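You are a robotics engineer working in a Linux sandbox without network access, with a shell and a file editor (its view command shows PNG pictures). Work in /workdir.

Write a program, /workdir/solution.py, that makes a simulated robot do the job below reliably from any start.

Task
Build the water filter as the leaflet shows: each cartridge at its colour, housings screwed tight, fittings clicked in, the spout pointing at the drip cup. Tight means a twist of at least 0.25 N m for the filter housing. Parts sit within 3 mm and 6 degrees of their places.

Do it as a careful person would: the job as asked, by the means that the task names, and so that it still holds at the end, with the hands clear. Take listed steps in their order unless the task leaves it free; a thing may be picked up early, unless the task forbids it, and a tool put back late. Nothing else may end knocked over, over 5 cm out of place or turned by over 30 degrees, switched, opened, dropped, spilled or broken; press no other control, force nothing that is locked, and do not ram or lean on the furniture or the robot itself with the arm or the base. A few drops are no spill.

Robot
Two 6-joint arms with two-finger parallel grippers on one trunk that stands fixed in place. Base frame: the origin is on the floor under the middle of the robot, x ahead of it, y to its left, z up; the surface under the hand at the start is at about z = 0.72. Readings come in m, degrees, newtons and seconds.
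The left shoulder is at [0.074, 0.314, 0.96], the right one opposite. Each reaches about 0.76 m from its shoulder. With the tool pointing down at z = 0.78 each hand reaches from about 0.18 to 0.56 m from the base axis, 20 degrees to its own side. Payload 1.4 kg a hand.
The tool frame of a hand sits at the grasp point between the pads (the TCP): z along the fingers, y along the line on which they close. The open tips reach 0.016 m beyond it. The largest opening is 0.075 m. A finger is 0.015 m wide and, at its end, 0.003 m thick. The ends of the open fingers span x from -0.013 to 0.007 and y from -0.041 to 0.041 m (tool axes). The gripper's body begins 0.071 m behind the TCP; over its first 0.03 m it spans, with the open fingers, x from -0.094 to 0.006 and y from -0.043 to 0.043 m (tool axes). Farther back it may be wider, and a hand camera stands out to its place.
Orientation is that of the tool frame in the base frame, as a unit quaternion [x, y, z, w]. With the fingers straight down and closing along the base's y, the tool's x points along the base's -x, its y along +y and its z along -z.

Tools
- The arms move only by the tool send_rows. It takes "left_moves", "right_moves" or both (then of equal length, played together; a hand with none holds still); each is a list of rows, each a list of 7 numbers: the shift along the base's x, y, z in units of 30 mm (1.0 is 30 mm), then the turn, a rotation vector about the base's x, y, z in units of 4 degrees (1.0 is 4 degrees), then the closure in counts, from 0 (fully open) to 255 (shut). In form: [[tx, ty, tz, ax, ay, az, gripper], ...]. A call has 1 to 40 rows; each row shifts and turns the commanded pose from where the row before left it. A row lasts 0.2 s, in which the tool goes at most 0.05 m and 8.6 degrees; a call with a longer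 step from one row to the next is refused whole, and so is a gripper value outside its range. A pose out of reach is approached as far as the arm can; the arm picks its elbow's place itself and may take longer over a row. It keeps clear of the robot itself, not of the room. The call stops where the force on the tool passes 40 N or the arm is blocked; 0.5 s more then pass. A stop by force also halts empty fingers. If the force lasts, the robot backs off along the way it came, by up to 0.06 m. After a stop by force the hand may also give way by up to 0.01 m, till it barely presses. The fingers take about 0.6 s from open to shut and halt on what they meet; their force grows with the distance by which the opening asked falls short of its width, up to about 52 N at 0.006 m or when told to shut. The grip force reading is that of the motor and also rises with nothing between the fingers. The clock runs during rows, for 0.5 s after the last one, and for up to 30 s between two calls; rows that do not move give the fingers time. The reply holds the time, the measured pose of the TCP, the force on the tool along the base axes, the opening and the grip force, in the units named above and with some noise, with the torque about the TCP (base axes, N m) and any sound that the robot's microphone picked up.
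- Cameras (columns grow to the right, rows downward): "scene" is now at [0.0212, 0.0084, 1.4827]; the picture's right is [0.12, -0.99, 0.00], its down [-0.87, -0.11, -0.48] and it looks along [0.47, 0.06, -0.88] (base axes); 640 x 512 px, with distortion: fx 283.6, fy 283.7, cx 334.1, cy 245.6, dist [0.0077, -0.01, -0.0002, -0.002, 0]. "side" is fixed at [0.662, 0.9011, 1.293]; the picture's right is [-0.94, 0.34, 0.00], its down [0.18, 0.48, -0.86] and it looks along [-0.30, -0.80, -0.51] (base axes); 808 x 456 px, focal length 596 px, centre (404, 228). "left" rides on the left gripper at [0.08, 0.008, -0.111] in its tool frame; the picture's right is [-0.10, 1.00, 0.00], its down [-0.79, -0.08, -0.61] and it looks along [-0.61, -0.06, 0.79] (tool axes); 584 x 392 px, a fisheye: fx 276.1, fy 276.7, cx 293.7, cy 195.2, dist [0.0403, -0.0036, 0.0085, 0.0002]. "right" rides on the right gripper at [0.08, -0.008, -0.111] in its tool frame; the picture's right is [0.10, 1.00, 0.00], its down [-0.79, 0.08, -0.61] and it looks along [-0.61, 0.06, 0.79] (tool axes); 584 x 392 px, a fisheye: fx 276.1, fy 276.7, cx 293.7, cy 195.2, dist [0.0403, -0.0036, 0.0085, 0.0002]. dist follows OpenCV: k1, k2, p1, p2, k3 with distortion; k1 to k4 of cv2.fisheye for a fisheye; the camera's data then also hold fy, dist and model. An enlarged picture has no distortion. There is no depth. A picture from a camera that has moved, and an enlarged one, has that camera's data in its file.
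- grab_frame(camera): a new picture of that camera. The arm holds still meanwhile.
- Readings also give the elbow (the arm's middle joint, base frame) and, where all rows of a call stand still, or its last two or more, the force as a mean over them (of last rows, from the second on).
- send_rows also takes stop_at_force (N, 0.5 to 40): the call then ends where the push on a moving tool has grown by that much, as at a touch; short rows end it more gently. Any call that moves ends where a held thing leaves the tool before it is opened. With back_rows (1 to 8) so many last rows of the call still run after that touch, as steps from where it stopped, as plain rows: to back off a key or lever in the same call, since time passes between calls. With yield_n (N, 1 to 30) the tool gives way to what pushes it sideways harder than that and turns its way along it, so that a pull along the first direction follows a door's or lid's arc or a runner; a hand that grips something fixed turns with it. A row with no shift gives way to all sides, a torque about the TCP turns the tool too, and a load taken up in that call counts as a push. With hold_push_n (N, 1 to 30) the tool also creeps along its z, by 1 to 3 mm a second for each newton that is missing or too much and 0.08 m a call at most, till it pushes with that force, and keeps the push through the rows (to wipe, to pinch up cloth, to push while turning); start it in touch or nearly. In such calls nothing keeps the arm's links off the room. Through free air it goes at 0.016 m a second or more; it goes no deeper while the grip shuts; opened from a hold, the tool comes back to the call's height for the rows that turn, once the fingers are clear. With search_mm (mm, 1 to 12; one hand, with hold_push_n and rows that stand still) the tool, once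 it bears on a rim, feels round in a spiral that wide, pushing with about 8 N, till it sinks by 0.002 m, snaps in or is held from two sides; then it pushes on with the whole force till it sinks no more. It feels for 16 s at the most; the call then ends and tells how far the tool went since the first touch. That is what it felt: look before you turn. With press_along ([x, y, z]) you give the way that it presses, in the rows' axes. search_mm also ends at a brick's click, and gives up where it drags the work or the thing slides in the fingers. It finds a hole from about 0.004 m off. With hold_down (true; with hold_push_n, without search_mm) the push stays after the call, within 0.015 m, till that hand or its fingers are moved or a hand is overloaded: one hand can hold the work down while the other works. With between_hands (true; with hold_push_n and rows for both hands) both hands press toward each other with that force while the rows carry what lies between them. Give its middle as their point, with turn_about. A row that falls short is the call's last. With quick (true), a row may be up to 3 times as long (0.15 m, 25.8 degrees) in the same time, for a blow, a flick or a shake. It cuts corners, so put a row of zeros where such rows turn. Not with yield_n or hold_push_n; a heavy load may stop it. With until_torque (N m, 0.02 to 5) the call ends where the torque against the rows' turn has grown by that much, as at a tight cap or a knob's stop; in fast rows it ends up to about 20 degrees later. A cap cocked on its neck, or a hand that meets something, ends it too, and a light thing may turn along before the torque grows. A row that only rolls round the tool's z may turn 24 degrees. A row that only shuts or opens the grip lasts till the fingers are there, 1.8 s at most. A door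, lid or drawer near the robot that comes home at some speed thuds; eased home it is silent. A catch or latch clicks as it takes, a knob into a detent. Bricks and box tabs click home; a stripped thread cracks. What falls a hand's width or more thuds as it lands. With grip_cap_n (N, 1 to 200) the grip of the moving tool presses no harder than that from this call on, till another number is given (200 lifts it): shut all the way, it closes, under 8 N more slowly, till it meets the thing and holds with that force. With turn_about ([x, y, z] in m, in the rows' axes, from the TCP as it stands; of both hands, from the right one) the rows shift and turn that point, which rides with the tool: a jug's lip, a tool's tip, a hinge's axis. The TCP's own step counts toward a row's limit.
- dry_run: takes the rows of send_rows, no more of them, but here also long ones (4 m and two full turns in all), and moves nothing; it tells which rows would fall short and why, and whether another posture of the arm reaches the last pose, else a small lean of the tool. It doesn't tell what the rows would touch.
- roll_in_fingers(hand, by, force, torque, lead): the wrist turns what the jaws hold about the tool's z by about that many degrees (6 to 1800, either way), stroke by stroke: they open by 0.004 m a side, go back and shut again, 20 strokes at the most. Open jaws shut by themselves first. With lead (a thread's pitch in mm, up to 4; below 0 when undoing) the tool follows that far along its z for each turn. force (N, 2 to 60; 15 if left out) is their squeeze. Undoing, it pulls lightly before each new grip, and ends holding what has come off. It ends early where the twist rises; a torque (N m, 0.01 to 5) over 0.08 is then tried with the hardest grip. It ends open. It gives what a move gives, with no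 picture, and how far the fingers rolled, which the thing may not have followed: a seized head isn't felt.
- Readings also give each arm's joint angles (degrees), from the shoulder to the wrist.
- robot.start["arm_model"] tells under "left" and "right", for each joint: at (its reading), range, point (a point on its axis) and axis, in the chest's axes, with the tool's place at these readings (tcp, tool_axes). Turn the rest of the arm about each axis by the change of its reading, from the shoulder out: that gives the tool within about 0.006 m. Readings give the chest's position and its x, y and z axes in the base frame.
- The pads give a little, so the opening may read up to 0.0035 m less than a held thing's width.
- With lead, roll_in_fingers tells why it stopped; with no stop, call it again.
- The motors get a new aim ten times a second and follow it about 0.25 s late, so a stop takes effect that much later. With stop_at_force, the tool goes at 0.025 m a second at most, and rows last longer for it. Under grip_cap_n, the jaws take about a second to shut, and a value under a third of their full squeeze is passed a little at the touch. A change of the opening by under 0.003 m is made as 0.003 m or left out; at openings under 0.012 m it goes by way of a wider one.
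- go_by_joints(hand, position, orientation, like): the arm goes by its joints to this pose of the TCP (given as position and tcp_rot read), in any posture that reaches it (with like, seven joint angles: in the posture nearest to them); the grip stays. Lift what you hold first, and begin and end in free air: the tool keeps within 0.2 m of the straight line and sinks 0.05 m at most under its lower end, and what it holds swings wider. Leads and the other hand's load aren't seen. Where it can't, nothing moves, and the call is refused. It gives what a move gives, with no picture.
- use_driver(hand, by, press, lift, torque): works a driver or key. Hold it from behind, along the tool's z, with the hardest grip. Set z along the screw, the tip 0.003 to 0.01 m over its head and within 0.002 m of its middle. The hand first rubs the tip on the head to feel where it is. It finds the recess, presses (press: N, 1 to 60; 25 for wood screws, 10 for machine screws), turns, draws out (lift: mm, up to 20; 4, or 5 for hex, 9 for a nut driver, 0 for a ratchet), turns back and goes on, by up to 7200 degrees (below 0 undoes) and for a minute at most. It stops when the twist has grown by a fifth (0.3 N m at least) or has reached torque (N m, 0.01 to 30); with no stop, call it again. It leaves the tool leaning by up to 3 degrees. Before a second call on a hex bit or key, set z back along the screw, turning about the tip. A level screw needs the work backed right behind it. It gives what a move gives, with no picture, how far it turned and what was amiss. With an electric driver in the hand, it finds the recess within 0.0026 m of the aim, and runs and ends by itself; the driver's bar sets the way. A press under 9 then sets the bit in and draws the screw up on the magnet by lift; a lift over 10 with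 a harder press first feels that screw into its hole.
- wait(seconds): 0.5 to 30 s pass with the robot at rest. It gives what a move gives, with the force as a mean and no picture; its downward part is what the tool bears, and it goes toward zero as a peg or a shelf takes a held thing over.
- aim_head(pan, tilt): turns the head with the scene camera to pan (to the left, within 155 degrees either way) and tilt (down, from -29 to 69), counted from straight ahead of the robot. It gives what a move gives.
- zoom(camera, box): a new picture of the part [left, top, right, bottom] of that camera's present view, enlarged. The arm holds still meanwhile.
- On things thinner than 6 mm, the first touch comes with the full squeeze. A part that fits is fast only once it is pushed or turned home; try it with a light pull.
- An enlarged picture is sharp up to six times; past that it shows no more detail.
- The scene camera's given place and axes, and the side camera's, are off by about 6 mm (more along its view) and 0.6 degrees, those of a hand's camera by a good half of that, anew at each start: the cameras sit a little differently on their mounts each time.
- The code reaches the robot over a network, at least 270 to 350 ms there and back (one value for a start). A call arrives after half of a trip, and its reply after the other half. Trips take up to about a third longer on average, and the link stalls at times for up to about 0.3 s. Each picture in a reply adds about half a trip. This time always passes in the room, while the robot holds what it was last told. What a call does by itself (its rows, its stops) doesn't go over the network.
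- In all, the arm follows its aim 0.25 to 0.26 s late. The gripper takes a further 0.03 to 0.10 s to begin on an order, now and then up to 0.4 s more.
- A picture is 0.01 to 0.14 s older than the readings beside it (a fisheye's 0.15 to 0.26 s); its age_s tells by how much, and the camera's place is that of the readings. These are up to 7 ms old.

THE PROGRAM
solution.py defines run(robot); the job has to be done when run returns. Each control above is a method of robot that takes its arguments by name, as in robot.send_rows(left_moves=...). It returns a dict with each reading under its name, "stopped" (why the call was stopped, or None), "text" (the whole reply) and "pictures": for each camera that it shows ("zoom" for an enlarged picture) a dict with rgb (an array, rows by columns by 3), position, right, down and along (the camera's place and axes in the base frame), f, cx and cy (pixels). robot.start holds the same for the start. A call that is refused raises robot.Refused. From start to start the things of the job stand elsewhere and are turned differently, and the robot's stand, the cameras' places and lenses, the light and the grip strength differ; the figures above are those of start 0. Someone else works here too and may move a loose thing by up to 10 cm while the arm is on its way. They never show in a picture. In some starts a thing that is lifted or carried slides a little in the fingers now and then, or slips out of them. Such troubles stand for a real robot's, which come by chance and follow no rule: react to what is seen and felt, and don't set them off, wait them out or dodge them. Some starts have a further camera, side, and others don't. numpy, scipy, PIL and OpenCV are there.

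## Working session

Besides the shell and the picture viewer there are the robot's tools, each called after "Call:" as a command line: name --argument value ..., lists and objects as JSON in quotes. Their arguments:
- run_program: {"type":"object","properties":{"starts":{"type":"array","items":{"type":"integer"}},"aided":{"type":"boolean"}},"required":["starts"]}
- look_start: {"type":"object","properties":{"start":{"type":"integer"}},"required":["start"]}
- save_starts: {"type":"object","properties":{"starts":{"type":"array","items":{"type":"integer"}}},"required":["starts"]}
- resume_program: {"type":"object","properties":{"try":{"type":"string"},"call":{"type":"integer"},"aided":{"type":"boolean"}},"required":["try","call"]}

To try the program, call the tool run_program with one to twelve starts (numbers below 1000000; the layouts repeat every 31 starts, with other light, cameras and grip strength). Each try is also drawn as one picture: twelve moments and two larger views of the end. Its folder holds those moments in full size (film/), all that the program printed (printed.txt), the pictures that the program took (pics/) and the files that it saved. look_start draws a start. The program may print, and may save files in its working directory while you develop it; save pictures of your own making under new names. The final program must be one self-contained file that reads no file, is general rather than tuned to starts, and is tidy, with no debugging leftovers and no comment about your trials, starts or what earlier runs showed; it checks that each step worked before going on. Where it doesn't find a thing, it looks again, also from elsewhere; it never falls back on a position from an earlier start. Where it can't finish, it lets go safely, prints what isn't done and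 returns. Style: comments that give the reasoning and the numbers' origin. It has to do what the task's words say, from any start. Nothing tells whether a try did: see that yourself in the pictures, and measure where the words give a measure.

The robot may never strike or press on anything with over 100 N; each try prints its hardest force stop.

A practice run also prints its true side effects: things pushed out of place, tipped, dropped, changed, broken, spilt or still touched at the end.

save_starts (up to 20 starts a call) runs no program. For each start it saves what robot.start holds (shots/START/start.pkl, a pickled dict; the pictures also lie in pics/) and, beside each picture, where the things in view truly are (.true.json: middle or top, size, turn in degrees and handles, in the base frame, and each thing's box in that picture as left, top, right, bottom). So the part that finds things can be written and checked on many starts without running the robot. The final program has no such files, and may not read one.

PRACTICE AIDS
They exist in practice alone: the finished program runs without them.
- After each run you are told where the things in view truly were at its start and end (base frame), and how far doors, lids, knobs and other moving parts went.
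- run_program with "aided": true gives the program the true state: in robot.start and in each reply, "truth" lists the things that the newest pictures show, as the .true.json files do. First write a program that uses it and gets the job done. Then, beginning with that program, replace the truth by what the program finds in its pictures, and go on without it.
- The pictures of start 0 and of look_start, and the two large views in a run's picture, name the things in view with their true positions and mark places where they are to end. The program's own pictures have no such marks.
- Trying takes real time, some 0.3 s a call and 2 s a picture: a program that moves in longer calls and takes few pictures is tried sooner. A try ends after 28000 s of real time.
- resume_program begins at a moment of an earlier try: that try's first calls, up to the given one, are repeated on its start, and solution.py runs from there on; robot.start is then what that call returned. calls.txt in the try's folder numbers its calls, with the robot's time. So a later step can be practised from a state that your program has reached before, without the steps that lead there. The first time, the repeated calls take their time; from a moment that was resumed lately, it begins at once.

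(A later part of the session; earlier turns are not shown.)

```bash
cd /workdir; cat src/e_arm.py src/f_world.py
```

```text
from d_shapes import *

# ----------------------------------------------------------------------------------------------
# One arm: its calibration, its camera and its motion
# ----------------------------------------------------------------------------------------------
OPEN = 0.075
SPARE = 14 * MM     # the fingers come and go this much wider than the thing
ROW = np.repeat([30 * MM, 4 * DEG], 3)      # the units of a row
# Corners of a finger (tool frame, mm, y from its pad), to blank it out of pictures.
FINGER = np.array([[6, 0, 17], [-8, 0, 17], [6, 4, 17], [-8, 4, 17], [-39, 0, -19], [9, 0, -54], [9, 21, -44],
                   [-60, 0, -40], [-50, 20, -42]])
# How far a joint's aim must lead it before it moves; the shoulder's grows with the weight on it.
DEAD_BAND = np.array([0.22, 0.45, 0.55, 0.55, 0.5, 0.45]) * DEG
DEAD_BAND_PER_NM = np.array([0, 0.05, 0.02, 0, 0, 0]) * DEG
QUIET = np.array([1, -1, 1, -1, -1, 1])     # joints that swing this way together hardly move the tool
STIFFNESS = np.array([80, 80, 80, 20, 10, 10.0])    # N m for a radian of lead
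# What the readings miss, with the size to expect: joint offsets, sag per N m, gear play, the place
# of the arm's foot, and the place of the hand on the wrist.
OFFSET, SAG, PLAY, FOOT, WRIST = (slice(6 * k, 6 * k + 6) for k in range(5))
ERROR_MEAN = np.r_[np.zeros(6), [0, .05, .03, .25, .3, .05], [.2, .05, .03, .04, .09, .05], np.zeros(12)] * DEG
ERROR_SIZE = np.r_[np.array([1, .7, 1, 2, 2, 2, .01, .04, .15, .25, .3, .2] + [.04] * 6) * DEG,
                   [4 * MM] * 3, [.7 * DEG] * 3, [.7 * MM] * 3, [.3 * DEG] * 3]


class Trouble(Exception):
    """A step did not work. The hands are emptied, lost things are looked for, and it is tried again."""


def camera_pose(picture):
    axes = np.array([picture["right"], picture["down"], picture["along"]]).T
    return pose(Rotation.from_matrix(axes).as_matrix(), picture["position"])


def about(point, origin):
    """Matrix that restates a nudge about `origin` as a nudge about `point`."""
    M = np.eye(6)
    M[:3, 3:] = -skew(point - origin)
    return M


class Arm:
    """Poses are true ones in the room unless they are called nominal; q are the motors' angles."""

    def __init__(self, robot, hand):
        self.robot, self.hand = robot, hand
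        start = robot.start
        model = start["arm_model"][hand]
        tool = pose(Rotation.from_matrix(np.array(model["tool_axes"]).T).as_matrix(),
                    np.add(model["tcp"], start["chest position"]))
        self.lens = {k: start["pictures"][hand][k] for k in ("f", "fy", "cx", "cy", "dist")}
        self.frame = np.array(start["pictures"][hand]["rgb"].shape[1::-1])
        self.nominal_mount = inv(tool) @ camera_pose(start["pictures"][hand])
        self.mount = self.nominal_mount         # the camera in the tool frame
        self.error, self.error_cov = ERROR_MEAN.copy(), np.diag(ERROR_SIZE ** 2)
        self.aim = backward(hand, tool)
        self.closure = 0.0
        self.side = np.zeros(6)         # the side of its play that each gear rests on
        self.q = self.aim
        # The lead that holds the arm in place: six steady parts, and the weight in the hand (N).
        self.bias, self.bias_cov = np.zeros(7), np.diag(np.r_[[0.15 * DEG] * 6, 0] ** 2)
        self.heard = ""
        self.held, self.in_hand = None, np.eye(4)       # the thing in the fingers, in the tool frame
        self.width = OPEN - SPARE                       # how wide it is there
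        self.read(start)

    # ---- what the readings say

    def read(self, reply):
        """Takes in a reply. The joint readings are coarse, so the tool's pose refines them."""
        hand, s = self.hand, SIDE[self.hand]
        a = reply[hand + "_joint angles"]
        q = np.array([-s * a[0], a[1], a[3] - 90, a[4], s * (a[5] - 90), -s * a[6]]) * DEG
        T = pose(Rotation.from_quat(reply[hand + "_tcp_rot"]).as_matrix(), reply[hand + "_position"])
        weights = 1 / np.r_[[0.1 * MM] * 3, [0.06 * DEG] * 3, [0.04 * DEG] * 6]
        rows = np.vstack([jacobian(hand, q, T[:3, 3]), np.eye(6)]) * weights[:, None]
        q += np.linalg.lstsq(rows, np.r_[difference(T, forward(hand, q)), np.zeros(6)] * weights)[0]
        self.side = np.clip(self.side - (q - self.q) / (0.25 * DEG), -1, 1)
        self.q, self.angles = q, a
        self.heard += str(reply.get("heard") or "")
        self.force = np.array(reply[hand + "_force"])
        self.torque = np.array(reply[hand + "_ft_torque"])
        self.opening = reply[hand + "_opening"]
        self.squeeze = reply[hand + "_finger_force"]

    def slack(self, q, side):
        """How far each link stands from its motor."""
        e = self.error
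        return e[OFFSET] + e[SAG] * weight_torques(self.hand, q) + e[PLAY] * side

    @property
    def foot(self):
        there = pose(None, waist(self.hand))
        return nudged(there, self.error[FOOT]) @ inv(there)

    @property
    def wrist(self):
        return nudged(np.eye(4), self.error[WRIST])

    def tcp_at(self, q, side=0):
        return self.foot @ forward(self.hand, q + self.slack(q, side)) @ self.wrist

    @property
    def tcp(self):
        return self.tcp_at(self.q, self.side)

    def links_for(self, T):
        return backward(self.hand, inv(self.foot) @ T @ inv(self.wrist))

    @property
    def usual_slack(self):
        return self.slack(np.array([0, 20, 0, 50, 0, 0]) * DEG, 0)

    def joints_for(self, T):
        """Motor angles for a stack of poses, good to a few tenths of a degree."""
        return self.links_for(T) - self.usual_slack

    def exact_joints_for(self, T, side=0):
        links = self.links_for(T)
        return links - self.slack(links - self.error[OFFSET], side)

    def error_jacobian(self, q, side, point):
        """Nudge about a point that each error gives to what the hand sees."""
        links = q + self.slack(q, side)
        J = jacobian(self.hand, links, apply(inv(self.foot), point))
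        T = self.foot @ forward(self.hand, links)
        return np.hstack([J, J * weight_torques(self.hand, q), J * side, about(point, waist(self.hand)),
                          about(point, T[:3, 3]) @ np.kron(np.eye(2), T[:3, :3])])

    def doubt(self, point):
        """Covariance of where this hand's camera sees a thing at a point."""
        J = self.error_jacobian(self.q, self.side, point)
        M = about(point, self.tcp[:3, 3])
        return J @ self.error_cov @ J.T + M @ spread(0.5 * MM, 0.15 * DEG) @ M.T

    # ---- the camera

    def window(self, points):
        """The box of the fisheye picture whose enlargement covers the points."""
        c = apply(inv(self.tcp @ self.mount), points)
        xy = np.clip(c[:, :2] / np.maximum(c[:, 2:], 0.02), -1.7, 1.7)
        low, high = xy.min(0), xy.max(0)
        middle, half = (low + high) / 2, max((high - low).max() / 2, 0.18)
        lens = self.lens
        K = np.array([[lens["f"], 0, lens["cx"]], [0, lens["fy"], lens["cy"]], [0, 0, 1]])
        dist = np.array(lens["dist"], float)
        # The enlargement is the square round the undistorted box, so a flat box sets it. One that
        # is held back by the picture's edge is widened until the square takes everything in.
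        for _ in range(12):
            ends = cv2.fisheye.distortPoints(np.array([[middle - [half, 0], middle + [half, 0]]]), K, dist)[0]
            left, right = np.clip(ends[:, 0], [0, 40], [self.frame[0] - 40, self.frame[0]])
            row = np.clip(ends[:, 1].mean(), 10, self.frame[1] - 10)
            got = cv2.fisheye.undistortPoints(np.array([[[left, row], [right, row]]]), K, dist)[0]
            if got[:, 1].mean() - (got[1, 0] - got[0, 0]) / 2 < low[1] + 0.02:
                break
            half *= 1.1
        return [float(v) for v in (left, row - 10, right, row + 10)]

    def shoot(self, points):
        """An enlarged picture that takes in the points."""
        picture = self.robot.zoom(camera=self.hand, box=self.window(points))["pictures"]["zoom"]
        q = backward(self.hand, camera_pose(picture) @ inv(self.nominal_mount))
        view = View(picture, self.tcp_at(q, self.side) @ self.mount)
        view.q, view.side = q, self.side
        for k in (1, -1):
            corners = (FINGER * [1, k, 1] + Y * k * self.opening / 2 / MM) * MM
            pixels = view.project(apply(view.T @ inv(self.mount), corners))
            cv2.fillConvexPoly(view.free, cv2.convexHull(pixels.astype(np.int32)), 0)
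        view.free = cv2.erode(view.free, np.ones((7, 7), np.uint8))
        return view

    def find_fingers(self):
        """Where the camera sits on the hand, from a picture of the open fingers."""
        view = self.shoot(apply(self.tcp, [[0, -.065, -.03], [0, .065, -.03], [0, 0, .025]]))
        view.free[:] = 1
        tcp = view.T @ inv(self.nominal_mount)
        M = about(tcp[:3, 3], view.eye)
        found = fit(view, finger_shape(self.opening), tcp, M @ spread(3.5 * MM, 0.4 * DEG) @ M.T)
        if found.support > 0.75:
            self.mount = inv(found.T) @ view.T
        return found.support > 0.75

    # ---- motion

    def agree(self):
        """Rows are steps from the pose last commanded, which is not reported. A move by joints to
        where the arm stands makes it known."""
        aim, T = self.q, forward(self.hand, self.q)
        self.read(self.robot.go_by_joints(hand=self.hand, position=T[:3, 3].tolist(), like=list(self.angles),
                                          orientation=Rotation.from_matrix(T[:3, :3]).as_quat().tolist()))
        self.aim = aim

    def send(self, aims, **options):
        """Sends the motors through a list of aims. Returns why it stopped early, if it did."""
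        if not np.all(np.isfinite(aims)):
            raise Trouble("the pose is out of reach")
        path = [self.aim]
        for aim in aims:
            step = difference(forward(self.hand, aim), forward(self.hand, path[-1]))
            parts = int(max(norm(step[:3]) / 0.048, norm(step[3:]) / (8.2 * DEG))) + 1
            path += list(np.linspace(path[-1], aim, parts + 1)[1:])
        for first in range(0, len(path) - 1, 40):
            part = np.array(path[first:first + 41])
            T = forward(self.hand, part)
            rows = [[*(difference(b, a) / ROW).tolist(), self.closure] for a, b in zip(T, T[1:])]
            reply = self.robot.send_rows(**{self.hand + "_moves": rows}, **options)
            self.read(reply)
            self.aim = part[-1]
            if reply["stopped"] or "out of reach" in reply["text"]:
                self.aim = self.q       # a call that ends early leaves the aim where the arm is
                return reply["stopped"] or "the pose is out of reach"
        return None

    def paced(self, corners, speed):
        """Aims along a joint path that starts and ends gently, at most `speed` (m/s) fast."""
        corners = np.array([self.aim] + list(corners))
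        fine = np.concatenate([np.linspace(a, b, 12, endpoint=False) for a, b in zip(corners, corners[1:])]
                              + [corners[-1:]])
        T = forward(self.hand, fine)
        shift = np.linalg.norm(np.diff(T[:, :3, 3], axis=0), axis=1)
        turn = Rotation.from_matrix(T[1:, :3, :3] @ T[:-1, :3, :3].transpose(0, 2, 1)).magnitude()
        # A row lasts 0.2 s and may go 0.05 m and 8.6 degrees.
        rows = np.r_[0, np.cumsum(np.maximum(shift / (0.2 * speed), turn / min(7 * DEG, speed * 0.75)) + 1e-9)]
        steps = np.ones(int(np.ceil(rows[-1])) + (2 if rows[-1] > 2 else 0))
        if len(steps) > 4:
            steps[[0, 1, -2, -1]] = 0.33, 0.67, 0.67, 0.33
        marks = np.cumsum(steps) / steps.sum() * rows[-1]
        return np.stack([np.interp(marks, rows, fine[:, j]) for j in range(6)], 1)

    def dead_band(self, q):
        return DEAD_BAND + DEAD_BAND_PER_NM * np.abs(weight_torques(self.hand, q))

    def lead_for(self, q, wrench, point=None):
        """The lead with which the joints exert a force and a torque at a point (the TCP if none)."""
        point = forward(self.hand, q)[:3, 3] if point is None else point
        return jacobian(self.hand, q, point).T @ wrench / STIFFNESS

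    def bias_rows(self, q):
        return np.column_stack([np.eye(6), self.lead_for(q, np.eye(6)[2])])

    def follow(self, corners, speed=0.18, **options):
        """Goes through joint angles, each aim led by the friction that its joint has to overcome."""
        aims, before = [], self.q
        lead = self.aim - self.q - self.bias_rows(before) @ self.bias
        for q in corners:
            way = q - before
            lead = lead + (np.sign(way) * self.dead_band(q) - lead) * np.clip(np.abs(way) / (0.15 * DEG), 0, 1)
            aims += [p + lead + self.bias_rows(p) @ self.bias for p in ([q] if aims else [before, q])]
            before = q
        return self.send(self.paced(aims, speed), **options)

    def shake(self, path, **options):
        """Goes through poses, one a row, while the aims swing across the dead band and then die away.

        Friction would stop the tool up to 8 mm short; shaken, it lands within 1 mm, and a part that
        is held slips into its hole from about 2 mm off."""
        joints = [self.exact_joints_for(T) for T in path]
        sizes = [2.5] * len(joints) + [2, 1.6, 1.3, 1, 0.5, 0]
        joints += joints[-1:] * 6
        swing = self.dead_band(self.q) * QUIET
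        stopped = self.send([q + self.bias_rows(q) @ self.bias + swing * size * (-1) ** (len(sizes) - k)
                             for k, (q, size) in enumerate(zip(joints, sizes))], **options)
        self.side = np.zeros(6)
        return stopped

    def ease_to(self, T, pace=4 * MM):
        """A shaken move along a straight line, by `pace` a row."""
        start = self.tcp
        d = difference(T, start)
        n = int(np.clip(max(norm(d[:3]) / pace, norm(d[3:]) / (2 * DEG)), 2, 30))
        return self.shake([nudged(start, d * min(k / n, 1)) for k in range(1, n + 3)])

    def land(self, T):
        """Eases to a pose in free air and learns the bias from where that ends (a Kalman step)."""
        stopped = self.ease_to(T)
        H, P = self.bias_rows(self.q), self.bias_cov + np.diag(np.r_[[0.05 * DEG] * 6, 0] ** 2)
        gain = P @ H.T @ inv(H @ P @ H.T + np.eye(6) * (0.12 * DEG) ** 2)
        miss = self.exact_joints_for(T) - self.q
        if not stopped and np.abs(miss).max() < 3 * DEG:
            self.bias, self.bias_cov = self.bias + gain @ miss, P - gain @ H @ P
        return stopped

    def exert(self, wrench, point):
        """Bears on what the hand holds with a force and a torque at a point of the tool frame. The
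        joints are shaken, so that friction neither takes it up nor shows in the readings."""
        aim = self.q + self.bias_rows(self.q) @ self.bias
        aim += self.lead_for(self.q, wrench, apply(forward(self.hand, self.q), point))
        swing = self.dead_band(self.q) * QUIET
        return self.send([aim + size * swing for size in (1.5, -1.5, 1.3, -1.1, 0.9, -0.5, 0, 0, 0)])

    def relax(self):
        return self.send([self.q + self.bias_rows(self.q) @ self.bias] * 2)

    def hold(self, thing):
        """Notes that a thing is in the fingers now, or none."""
        self.held = thing
        self.bias[6], self.bias_cov[6], self.bias_cov[:, 6] = 0, 0, 0
        if thing:
            self.in_hand = inv(self.tcp) @ thing.T
            self.bias[6] = thing.kind.weight
            self.bias_cov[6, 6] = (0.1 + 0.5 * thing.kind.weight) ** 2

    def grip(self, width, **options):
        """Asks for an opening and waits for the fingers."""
        self.closure = float(np.clip(255 * (1 - width / OPEN), 0, 255))
        return self.send([self.aim], **options)


def calibrate(arm, sightings, base, base_free):
    """Fits the arm's errors so that all its sightings of the base agree. Returns the base's pose,
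    which is fitted along (flat on the table) if it is free."""
    flat = -np.eye(6)[:, [0, 1, 5]] * base_free
    for _ in range(4):
        total = np.diag(np.r_[ERROR_SIZE, 0.1, 0.1, 0.5] ** -2.0)
        pull = np.r_[(ERROR_MEAN - arm.error) / ERROR_SIZE ** 2, np.zeros(3)]
        for q, side, seen, cov in sightings:
            tcp = arm.tcp_at(q, side)
            miss = difference(tcp @ arm.mount @ seen, base)
            J = np.hstack([arm.error_jacobian(q, side, base[:3, 3]), flat])
            M = about(base[:3, 3], tcp[:3, 3])
            weight = inv(cov + M @ spread(0.4 * MM, 0.1 * DEG) @ M.T)
            total += J.T @ weight @ J
            pull -= J.T @ weight @ miss
        step = np.linalg.solve(total, pull)
        arm.error = arm.error + step[:-3]
        base = nudged(base, -flat @ step[-3:])
    arm.error_cov = inv(total)[:-3, :-3]
    return base
from e_arm import *
from scipy.sparse.csgraph import dijkstra

# ----------------------------------------------------------------------------------------------
# What stands where, and ways for an arm that keep clear of it
# ----------------------------------------------------------------------------------------------
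# The hand as balls (tool frame, mm): centre, radius, and the gap to other things at which it starts
# to feel cramped. Fingertips are placed by sight; the body's shape and place are known less well.
FINGER_BALLS = np.array([[x, y, z, r, margin] for z, xs, y, r, margin in (
    (14.5, (-5.5, 3.5), 1.5, 1.5, 2), (6, (-12, -4, 4), 2.2, 2.2, 2.5), (-6, (-22, -10, 3), 4, 4, 3),
    (-21, (-33, -16, 1), 7, 7, 4), (-38, (-48, -26, -4), 12, 12, 5), (-57, (-84, -58, -32, -6), 14, 14, 6))
    for x in xs])
BODY_BALLS = np.array([[x, y, -72, 17, 7] for x in (-80, -45, -10) for y in (-31, 0, 31)]
                      + [[-44, 0, z, 31, 9] for z in (-105, -135, -165)]
                      + [[-84, 0, -97, 18, 9], [-100, 0, -170, 37, 10], [5, 0, -127, 15, 8], [38, 0, -127, 14, 8],
                         [83, -9, -124, 24, 8], [83, 9, -124, 24, 8]])
# Balls of 40 mm along the links, as shares of the way from one joint to the next.
LINK_BALLS = [(1, 0.6), (2, 0), (2, 0.25), (2, 0.5), (2, 0.75), (3, 0), (3, 0.6)]
RADII, MARGINS = np.r_[FINGER_BALLS, FINGER_BALLS, BODY_BALLS, [[0, 0, 0, 40, 12]] * len(LINK_BALLS)][:, 3:].T * MM
FAR = 0.08      # gaps wider than this are all the same


def balls(arm, q, opening):
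    """The tool's poses and the centres of the arm's balls for a stack of motor angles."""
    T, places, _ = chain(arm.hand, q + arm.usual_slack)
    finger = FINGER_BALLS[:, :3] * MM + Y * np.broadcast_to(opening, len(q))[:, None, None] / 2
    body = np.broadcast_to(BODY_BALLS[:, :3] * MM, (len(q), len(BODY_BALLS), 3))
    hand = np.concatenate([finger, finger * [1, -1, 1], body], 1) @ T[:, :3, :3].transpose(0, 2, 1)
    links = np.stack([places[:, j] + share * (places[:, j + 1] - places[:, j]) for j, share in LINK_BALLS], 1)
    return arm.foot @ T, apply(arm.foot, np.concatenate([hand + T[:, None, :3, 3], links], 1))


def joint_room(q):
    """How far the joints are from the ends of their ranges; negative if out of reach."""
    return np.nan_to_num(np.minimum(q - LOW, HIGH - q), nan=-1.0).min(-1)


class Thing:
    def __init__(self, kind, T, holder=None):
        self.kind, self.shape, self.T = kind, kind.shape, T
        self.holder = holder    # the thing that it rides on
        self.lost = False       # whether it has to be looked for

    @property
    def centre(self):
        return apply(self.T, self.shape.centre)

    @property
    def corners(self):
        return apply(self.T, self.shape.corners)


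def obstacle(low, high, T=np.eye(4)):
    """A plain box (m)."""
    shape = Shape()
    shape.box(np.divide(low, MM), np.divide(high, MM))
    return Thing(Kind("obstacle", shape.close()), T)


def upward(T):
    """The way by which open fingers leave a thing: up, as far as the plane of their pads allows."""
    return unit(Z - T[..., :3, 1] * T[..., 2:3, 1])


class World:
    def __init__(self):
        self.things = []
        self.screens = []       # parts of the room that can hide things
        # The table and the robot's own platform. Until the rest has been seen, the arms keep over the
        # tallest thing of the job and well away from where walls and leaflet may be.
        self.room = [obstacle((-1, -1, 0), (2, 2, TABLE)), obstacle((-0.1, -0.45, 0.79), (0.165, 0.45, 0.845)),
                     obstacle((0.1, -1, 0), (2, 2, 0.875)), obstacle((-1, -1, 0), (2, -0.42, 2)),
                     obstacle((0, -1, 0), (1, 2, 1), pose(spin(1, 25 * DEG), [0.52, 0, TABLE]))]
        # Each arm waits folded up on its own side while the other works.
        self.idle = {hand: obstacle((0, 0.31 * -s - 0.08, 1.0), (0.33, 0.31 * -s + 0.08, 1.4))
                     for hand, s in SIDE.items()}

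    def move(self, thing, T):
        """Gives a thing a new pose, along with what rides on it."""
        change = T @ inv(thing.T)
        for other in self.things:
            if other.holder is thing:
                other.T = change @ other.T
        thing.T = T

    def others(self, thing):
        """Everything that may hide a thing or be in its way."""
        return [t for t in self.things + self.screens if t is not thing]

    def distances(self, points, things):
        flat = points.reshape(-1, 3)
        nearest = np.full(len(flat), FAR)
        x, y, z = np.ascontiguousarray(flat.T)
        for thing in things:
            corners = thing.corners
            low, high = corners.min(0) - FAR, corners.max(0) + FAR
            near = np.flatnonzero((z < high[2]) & (x > low[0]) & (x < high[0]) & (y > low[1]) & (y < high[1]))
            if len(near):
                nearest[near] = np.minimum(nearest[near], thing.shape.distance(apply(inv(thing.T), flat[near])))
        return nearest.reshape(points.shape[:-1])

    def ease(self, arm, q, opening):
        """Gaps round the arm and what it holds, in units of the gap that feels cramped: one row for
        each posture, one column for each ball."""
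        T, centres = balls(arm, q, opening)
        things = self.others(arm.held) + self.room + [self.idle[arm.hand]]
        ease = (self.distances(centres, things) - RADII) / MARGINS
        if arm.held is None:
            return ease
        skin = arm.held.shape.skin
        skin = apply(arm.in_hand, skin[::len(skin) // 60 + 1, :3])
        load = self.distances(skin @ T[:, :3, :3].transpose(0, 2, 1) + T[:, None, :3, 3], things)
        return np.hstack([ease, load / (7 * MM)])

    def stance_costs(self, arm, T, opening, rise):
        """How awkward it is to bring the hand straight down by `rise` to each of a stack of poses."""
        opening, rise = np.broadcast_to(opening, len(T)), np.broadcast_to(rise, len(T))
        q = np.stack([arm.joints_for(poses(T[:, :3, :3], T[:, :3, 3] + upward(T) * share * rise[:, None]))
                      for share in (0, 0.5, 1)])
        room = joint_room(q).min(0)
        tilt = np.abs(T[:, 2, 1])       # of the line on which the fingers close
        cost = np.where((room > 1.5 * DEG) & (tilt < 0.66), np.exp(-np.maximum(room, 0) / (7 * DEG)) + tilt ** 2, np.inf)
        tips = np.r_[MARGINS < 3.5 * MM]
        for level, weight in zip(q, (1, 0.3, 0.3)):
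            live = np.flatnonzero(np.isfinite(cost))
            if len(live):
                ease = self.ease(arm, level[live], opening[live])[:, :len(tips)]
                tip, body = ease[:, tips].min(1), ease[:, ~tips].min(1)
                cost[live] += np.where((tip > 0) & (body > 0.3), weight * (np.exp(-tip) + 3 * np.exp(-body)), np.inf)
        return cost

    def route(self, arm, goal):
        """Joint angles that lead to the goal, one straight leg after another; None if none is found.

        The legs of a random road map are checked only when the shortest way wants them."""
        draw = np.random.default_rng(1)
        levers = np.array([0.45, 0.45, 0.4, 0.25, 0.2, 0.1])
        ends = np.array([arm.q, goal])
        tight = self.ease(arm, ends, arm.opening).min(1)

        def leg_cost(a, b):
            span = norm((nodes[a] - nodes[b]) * levers)
            along = np.linspace(0, 1, int(span / 0.012) + 3)
            ease = self.ease(arm, nodes[a] + along[:, None] * (nodes[b] - nodes[a]), arm.opening).min(1)
            # A moving arm strays from its path, so it needs wide gaps, save where it starts and ends.
            needed = np.full(len(along), 1.6)
            for end, way in ((a, along), (b, 1 - along)):
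                if end < 2:
                    needed = np.minimum(needed, tight[end] - 0.3 + way * span / 0.03)
            return np.inf if np.any(ease < needed) else 0.1 + span * (1 + 20 * np.exp(-ease).mean())

        for count in (20, 60, 150):
            raised = [arm.joints_for(shifted(T, Z * up - back * unit((T[:3, 3] - waist(arm.hand)) * [1, 1, 0])))
                      for T in map(arm.tcp_at, ends) for up in (0.04, 0.09, 0.15) for back in (0, 0.4 * up, up)]
            blend = ends[0] + draw.uniform(0, 1, (8 * count, 1)) * (ends[1] - ends[0])
            blend += draw.normal([0, -10, 0, 0, 0, 0], np.sqrt(count) * np.array([3, 4, 4, 4, 3, 3]), blend.shape) * DEG
            nodes = np.vstack([raised, blend])
            nodes = nodes[joint_room(nodes) > 2 * DEG]
            nodes = np.vstack([ends, nodes[self.ease(arm, nodes, arm.opening).min(1) > 2.2][:count + 18]])
            costs = 0.1 + np.linalg.norm((nodes[:, None] - nodes) * levers, axis=2)
            checked = set()
            while len(checked) < 400:
                total, before = dijkstra(np.where(np.isfinite(costs), costs, 0), indices=1, return_predecessors=True)
                if not np.isfinite(total[0]):
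                    break
                path = [0]
                while path[-1] != 1:
                    path.append(before[path[-1]])
                fresh = [leg for leg in zip(path, path[1:]) if frozenset(leg) not in checked]
                if not fresh:
                    return nodes[path[1:]]
                for a, b in fresh:
                    checked.add(frozenset((a, b)))
                    costs[a, b] = costs[b, a] = leg_cost(a, b)
        return None
```

```bash
cd /workdir; cat src/g_find.py src/h_plan.py
```

```text
from f_world import *

# ----------------------------------------------------------------------------------------------
# Finding things in pictures: patches of colour suggest poses, and edges confirm them
# ----------------------------------------------------------------------------------------------
# Hue (the angle of log R/G and log B/G, taken against the table's grey) and its tolerance.
HUES = {NAVY: (136, 35), CLAY: (-45, 20), RUBBER: (-5, 18), LEAF: (-132, 30), BRASS: (-80, 14)}
FOUND = 0.5     # the score from which a thing counts as found


def colour_masks(view):
    """For each colour, the pixels that may have it."""
    if not view.masks:
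        log = cv2.GaussianBlur(view.log, (0, 0), 1)
        pixels = np.mgrid[4:view.size[0]:8, 4:view.size[1]:8].reshape(2, -1).T
        x, y, _ = view.at_height(pixels, TABLE).T
        on_table = (x > 0.2) & (x < 0.6) & (y > -0.45) & (y < 0.6) & (view.free[pixels[:, 1], pixels[:, 0]] > 0)
        log = log - np.median(log[tuple(pixels[on_table | (on_table.sum() < 200), ::-1].T)], 0)
        red, blue, light = log[..., 0] - log[..., 1], log[..., 2] - log[..., 1], log.mean(2)
        hue, vivid = np.arctan2(blue, red), np.hypot(red, blue) > 0.22
        masks = {colour: vivid & (np.abs(wrap(hue - centre * DEG)) < tolerance * DEG)
                 for colour, (centre, tolerance) in HUES.items()}
        stripes = np.abs(light - cv2.GaussianBlur(light, (0, 0), 3))
        masks.update({WHITE: ~vivid & (light > 0), BLACK: ~vivid & (light < -0.5), GLASS: blue - red > 0.06,
                      BARS: cv2.blur(np.minimum(stripes, 0.15) * ~vivid, (21, 21)) > 0.05})
        view.masks = {colour: mask & (view.free > 0) for colour, mask in masks.items()}
    return view.masks


def colour_match(view, shape, T):
    """The share of a shape's visible skin that has its colour in the picture, over all its colours."""
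    skin, eye = shape.skin, apply(inv(T), view.eye)
    skin = skin[((eye - skin[:, :3]) * skin[:, 3:6]).sum(1) > 0]
    skin = skin[~shape.hides(eye, skin[:, :3], -MM, glass=True)]
    points = apply(T, skin[:, :3])
    shown = view.shows(points)
    u, v = view.project(points[shown]).round().astype(int).T
    colours = skin[shown, 6]
    shares = [mask[v, u][colours == c].mean() for c, mask in colour_masks(view).items() if np.any(colours == c)]
    return float(np.mean(shares)) if shares else 1.0


def likeness(view, shape, T, level=2):
    """A quick measure of how well a pose suits a picture, forgiving a few pixels."""
    outline = Outline(view, shape, T, most=80)
    if outline.count < max(8, 0.3 * outline.possible):
        return 0.0
    step = outline.steps(outline.pixels[:, None], level)
    return float((step / (step + 2 * HALF_STEP)).mean()) + 0.5 * colour_match(view, shape, T)


def headings(kind, rest):
    """Turns about the vertical that look different, so close that no edge moves more than 10 mm."""
    upright = abs(rest[2, 2]) > 0.99
    if upright and kind.round:
        return np.zeros(1)
    period = 2 * np.pi / (len(kind.turns) if upright else 1)
    reach = np.ptp(apply(rest, kind.shape.corners)[:, :2], axis=0).max() * 0.7
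    return np.linspace(0, period, max(12, int(period * reach / 0.010)), endpoint=False)


def guesses(view, kind, known=(), levels=(0,)):
    """For each patch of a kind's colour and each of its rests, on the table or at some level (mm) above
    it, the poses that would explain the patch."""
    mask = colour_masks(view)[kind.colour].astype(np.uint8)
    for thing in known:
        points = apply(thing.T, thing.shape.skin[thing.shape.skin[:, 6] == kind.colour, :3])
        if len(points) and np.all((points - view.eye) @ view.T[:3, 2] > 0.03):
            hull = cv2.convexHull(view.project(points).astype(np.int32))
            cv2.polylines(cv2.fillConvexPoly(mask, hull, 0), [hull], True, 0, 5)
    mask = cv2.morphologyEx(cv2.morphologyEx(mask, cv2.MORPH_CLOSE, np.ones((5, 5))), cv2.MORPH_OPEN, np.ones((3, 3)))
    skin = kind.shape.skin[kind.shape.skin[:, 6] == kind.colour]
    for contour in cv2.findContours(mask, cv2.RETR_EXTERNAL, cv2.CHAIN_APPROX_SIMPLE)[0]:
        patch = cv2.moments(cv2.convexHull(contour))
        if patch["m00"] < 100:
            continue
        centre = np.array([patch["m10"], patch["m01"]]) / patch["m00"]
        for rest in [standing(level) @ rest for level in levels for rest in kind.rests]:
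            middle = apply(rest, skin[:, :3]).mean(0)
            place = view.at_height(centre, TABLE + middle[2])
            if not (0.12 < place[0] < 0.8 and -0.56 < place[1] < 0.62 and view.shows(place[None])[0]):
                continue
            group = []
            for R in spin(2, headings(kind, rest)):
                T = pose(R, place - R @ middle) @ rest
                area = cv2.contourArea(cv2.convexHull(view.project(apply(T, skin[:, :3])).astype(np.float32)))
                if 0.3 * area < patch["m00"] < 4 * area:
                    group.append(T)
            yield group


def about_centre(shape, T, shift, turn):
    """Covariance of a pose whose shape may have shifted, and turned about its middle."""
    M = about(T[:3, 3], apply(T, shape.centre))
    return M @ spread(np.multiply(shift, MM), np.multiply(turn, DEG)) @ M.T


def confirm(views, shape, T):
    """Fits a pose in every view that shows enough of it. Returns a score and the mean pose. Unknown
    things may stand in the way, so only the better views count."""
    cov, results = about_centre(shape, T, [3, 3, 1.5], [2, 2, 3]), []
    for view in views:
        if view.shows(apply(T, shape.corners), -view.size[0] // 4).any():
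            found = refine(view, shape, T, T, cov)
            if found.share > 0.35 and found.count >= 15:
                results.append((found.support * colour_match(view, shape, found.T) ** 0.5, found))
    results = sorted(results, key=lambda result: -result[0])[:max(2, int(0.6 * len(results)))]
    if not results:
        return 0.0, T
    weights = [score ** 4 * inv(found.cov + cov / 9) + 1e-6 * np.eye(6) for score, found in results]
    nudge = np.linalg.solve(sum(weights), sum(w @ difference(found.T, T) for w, (_, found) in zip(weights, results)))
    return np.mean([score for score, _ in results]) - 0.1 / len(results) ** 2, nudged(T, nudge)


def best_of(view, shape, group, doubt=0.0):
    """The best fit that starts from the likeliest poses of a group."""
    group = sorted(group, key=lambda T: -likeness(view, shape, T))[:2]
    return max((fit(view, shape, T, about_centre(shape, T, [5, 5, 1], [1, 1, 8]) + doubt) for T in group),
               key=lambda found: found.support)


def cover(views, things):
    for view in views:
        view.covers = [(t.shape, t.T, 1.5 * MM) for t in things]


def find(views, kind, known, count=1, levels=(0,)):
    """Up to `count` things of a kind that the views show besides the known ones."""
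    cover(views, known)
    finds = []

    def taken(T, things):
        points = apply(T, kind.shape.skin[::3, :3])
        return any(norm(t.centre - apply(T, kind.shape.centre)) < 15 * MM
                   or np.mean(t.shape.distance(apply(inv(t.T), points)) < -3 * MM) > 0.15 for t in things)

    for view in views:
        for group in guesses(view, kind, known, levels):
            sure = [thing for score, thing in finds if score > 0.8]
            if group and len(sure) < count and not any(taken(T, sure) for T in group[::4]):
                found = best_of(view, kind.shape, group)
                if found.support > 0.45 and not taken(found.T, known + sure):
                    score, T = confirm(views, kind.shape, found.T)
                    finds.append((score, Thing(kind, T)))
    things = []
    for score, thing in sorted(finds, key=lambda f: -f[0]):
        note("find", kind.name, score, thing.centre, thing.T[:3, 2])
        if score > FOUND and len(things) < count and not taken(thing.T, things):
            things.append(thing)
    return things


def find_among(views, kind, known, group):
    """The thing at the one of some rough poses that suits the views best; None if none does."""
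    cover(views, known)
    scores = np.array([[likeness(view, kind.shape, T, 2) for view in views] for T in group])
    finds = []
    for k in np.argsort(-scores.sum(1))[:3]:
        for j in np.argsort(-scores[k])[:2]:
            finds.append(confirm(views, kind.shape, best_of(views[j], kind.shape, [group[k]]).T))
    score, T = max(finds, key=lambda f: f[0])
    note("among", kind.name, score, T[:3, 3], heading(T[:3, 0]) / DEG)
    return Thing(kind, T) if score > FOUND else None
from g_find import *

# ----------------------------------------------------------------------------------------------
# Choosing grips. Where no one grip serves both where a thing is and where it is to go, it is put
# down on the table on the way, turned or stood up, and taken anew by either hand.
# ----------------------------------------------------------------------------------------------
EASY = 3.5      # a move that costs less needs no stop on the way
STOP = 1.5      # what a stop costs


def rise_for(thing, T, tcp):
    """How far the hand has to come down from above, for fingertips and thing to be clear at first."""
    top = apply(T, thing.shape.corners)[:, 2].max()
    return np.maximum(top + 25 * MM - tcp[..., 2, 3], 35 * MM)


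class Planner:
    def __init__(self, world, arms):
        self.world, self.arms = world, list(arms)
        self.draw = np.random.default_rng(2)
        self.whim = 0.0     # noise on the costs, so that a step that failed is tried another way

    def grip_costs(self, thing, T, rise=0.0, allowed=True):
        """For each arm and grip of a thing at pose T: what its best turn costs, and which turn that is."""
        kind, before = thing.kind, thing.T
        costs = np.full((len(self.arms), len(kind.grips), len(kind.turns)), np.inf)
        thing.T = T
        for arm, row, mask in zip(self.arms, costs, np.broadcast_to(allowed, costs.shape[:2])):
            grips = [grip for grip, wanted in zip(kind.grips, mask) if wanted]
            if grips:
                tcp = (T @ kind.turns @ np.array([grip.T for grip in grips])[:, None]).reshape(-1, 4, 4)
                opening = np.repeat([min(grip.width + SPARE, OPEN) for grip in grips], len(kind.turns))
                row[mask] = self.world.stance_costs(
                    arm, tcp, opening, np.maximum(rise_for(thing, T, tcp), rise)).reshape(len(grips), -1)
        thing.T = before
        costs += self.whim * self.draw.random(costs.shape)
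        return costs.min(2), costs.argmin(2)

    def final_costs(self, thing, goal, rise, allowed=True):
        suits = np.array([grip.cost for grip in thing.kind.grips])
        return self.grip_costs(thing, goal, rise, allowed & np.isfinite(suits))[0] + suits

    def effort(self, thing, goal, rise):
        """A measure by which to take the easiest of several things first."""
        here = self.grip_costs(thing, thing.T)[0]
        return min((here + self.final_costs(thing, goal, rise, np.isfinite(here))).min(), EASY + STOP + here.min())

    def spare_rests(self, thing, spots=12):
        """Poses in which the thing could be left on the roomiest parts of the table."""
        others = self.world.others(thing) + self.world.room[1:]
        grid = np.stack(np.meshgrid(np.arange(0.26, 0.55, 0.02), np.arange(-0.4, 0.45, 0.02), TABLE + 0.005), -1)
        grid = grid.reshape(-1, 3)
        room = self.world.distances(grid, others) + self.draw.random(len(grid)) * 0.01
        rests = []
        for _ in range(spots):
            spot = grid[np.argmax(room)] * [1, 1, 0] + Z * TABLE
            room[np.linalg.norm(grid - spot, axis=1) < 0.075] = -1
            for rest in thing.kind.rests:
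                ways = headings(thing.kind, rest)
                for R in spin(2, ways[::len(ways) // 8 or 1] + self.draw.random()):
                    T = pose(R, spot - R @ apply(rest, thing.shape.centre) * [1, 1, 0]) @ rest
                    if self.world.distances(apply(T, thing.shape.skin[:, :3]), others).min() > 12 * MM:
                        rests.append(T)
        return rests

    def next_move(self, thing, goal, rise):
        """The first move of the cheapest way to the goal: arm, grip, turn, and where to put the thing."""
        here, turns = self.grip_costs(thing, thing.T)
        there = self.final_costs(thing, goal, rise)
        first, target = here + there, goal
        if first.min() > EASY and np.isfinite(here).any() and np.isfinite(there).any():
            # The grips that serve at either end are enough for one stop; only two stops need them all.
            for allowed in (np.isfinite(here) | np.isfinite(there), True):
                rests = self.spare_rests(thing)
                costs = np.array([here] + [self.grip_costs(thing, T, allowed=allowed)[0] for T in rests] + [there])
                flat = costs.reshape(len(costs), -1)
                moves = np.array([(row + flat).min(1) for row in flat]) + STOP
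                total, after = dijkstra(np.where(np.isfinite(moves), moves, 0), indices=len(flat) - 1,
                                        return_predecessors=True)
                note("stops", thing.kind.name, len(rests), total[0], after[0], after[after[0]] if after[0] >= 0 else -1)
                if np.isfinite(total[0]):
                    first, target = here + costs[after[0]], (rests + [goal])[after[0] - 1]
                    break
        if not np.isfinite(first.min()):
            raise Trouble("no grip serves" + " where it lies" * (not np.isfinite(here).any()))
        a, g = np.unravel_index(np.argmin(first), first.shape)
        note("PLAN", thing.kind.name, first.min(), self.arms[a].hand, g, turns[a, g], target is goal, target[:3, 3])
        return self.arms[a], thing.kind.grips[g], thing.kind.turns[turns[a, g]], target
```

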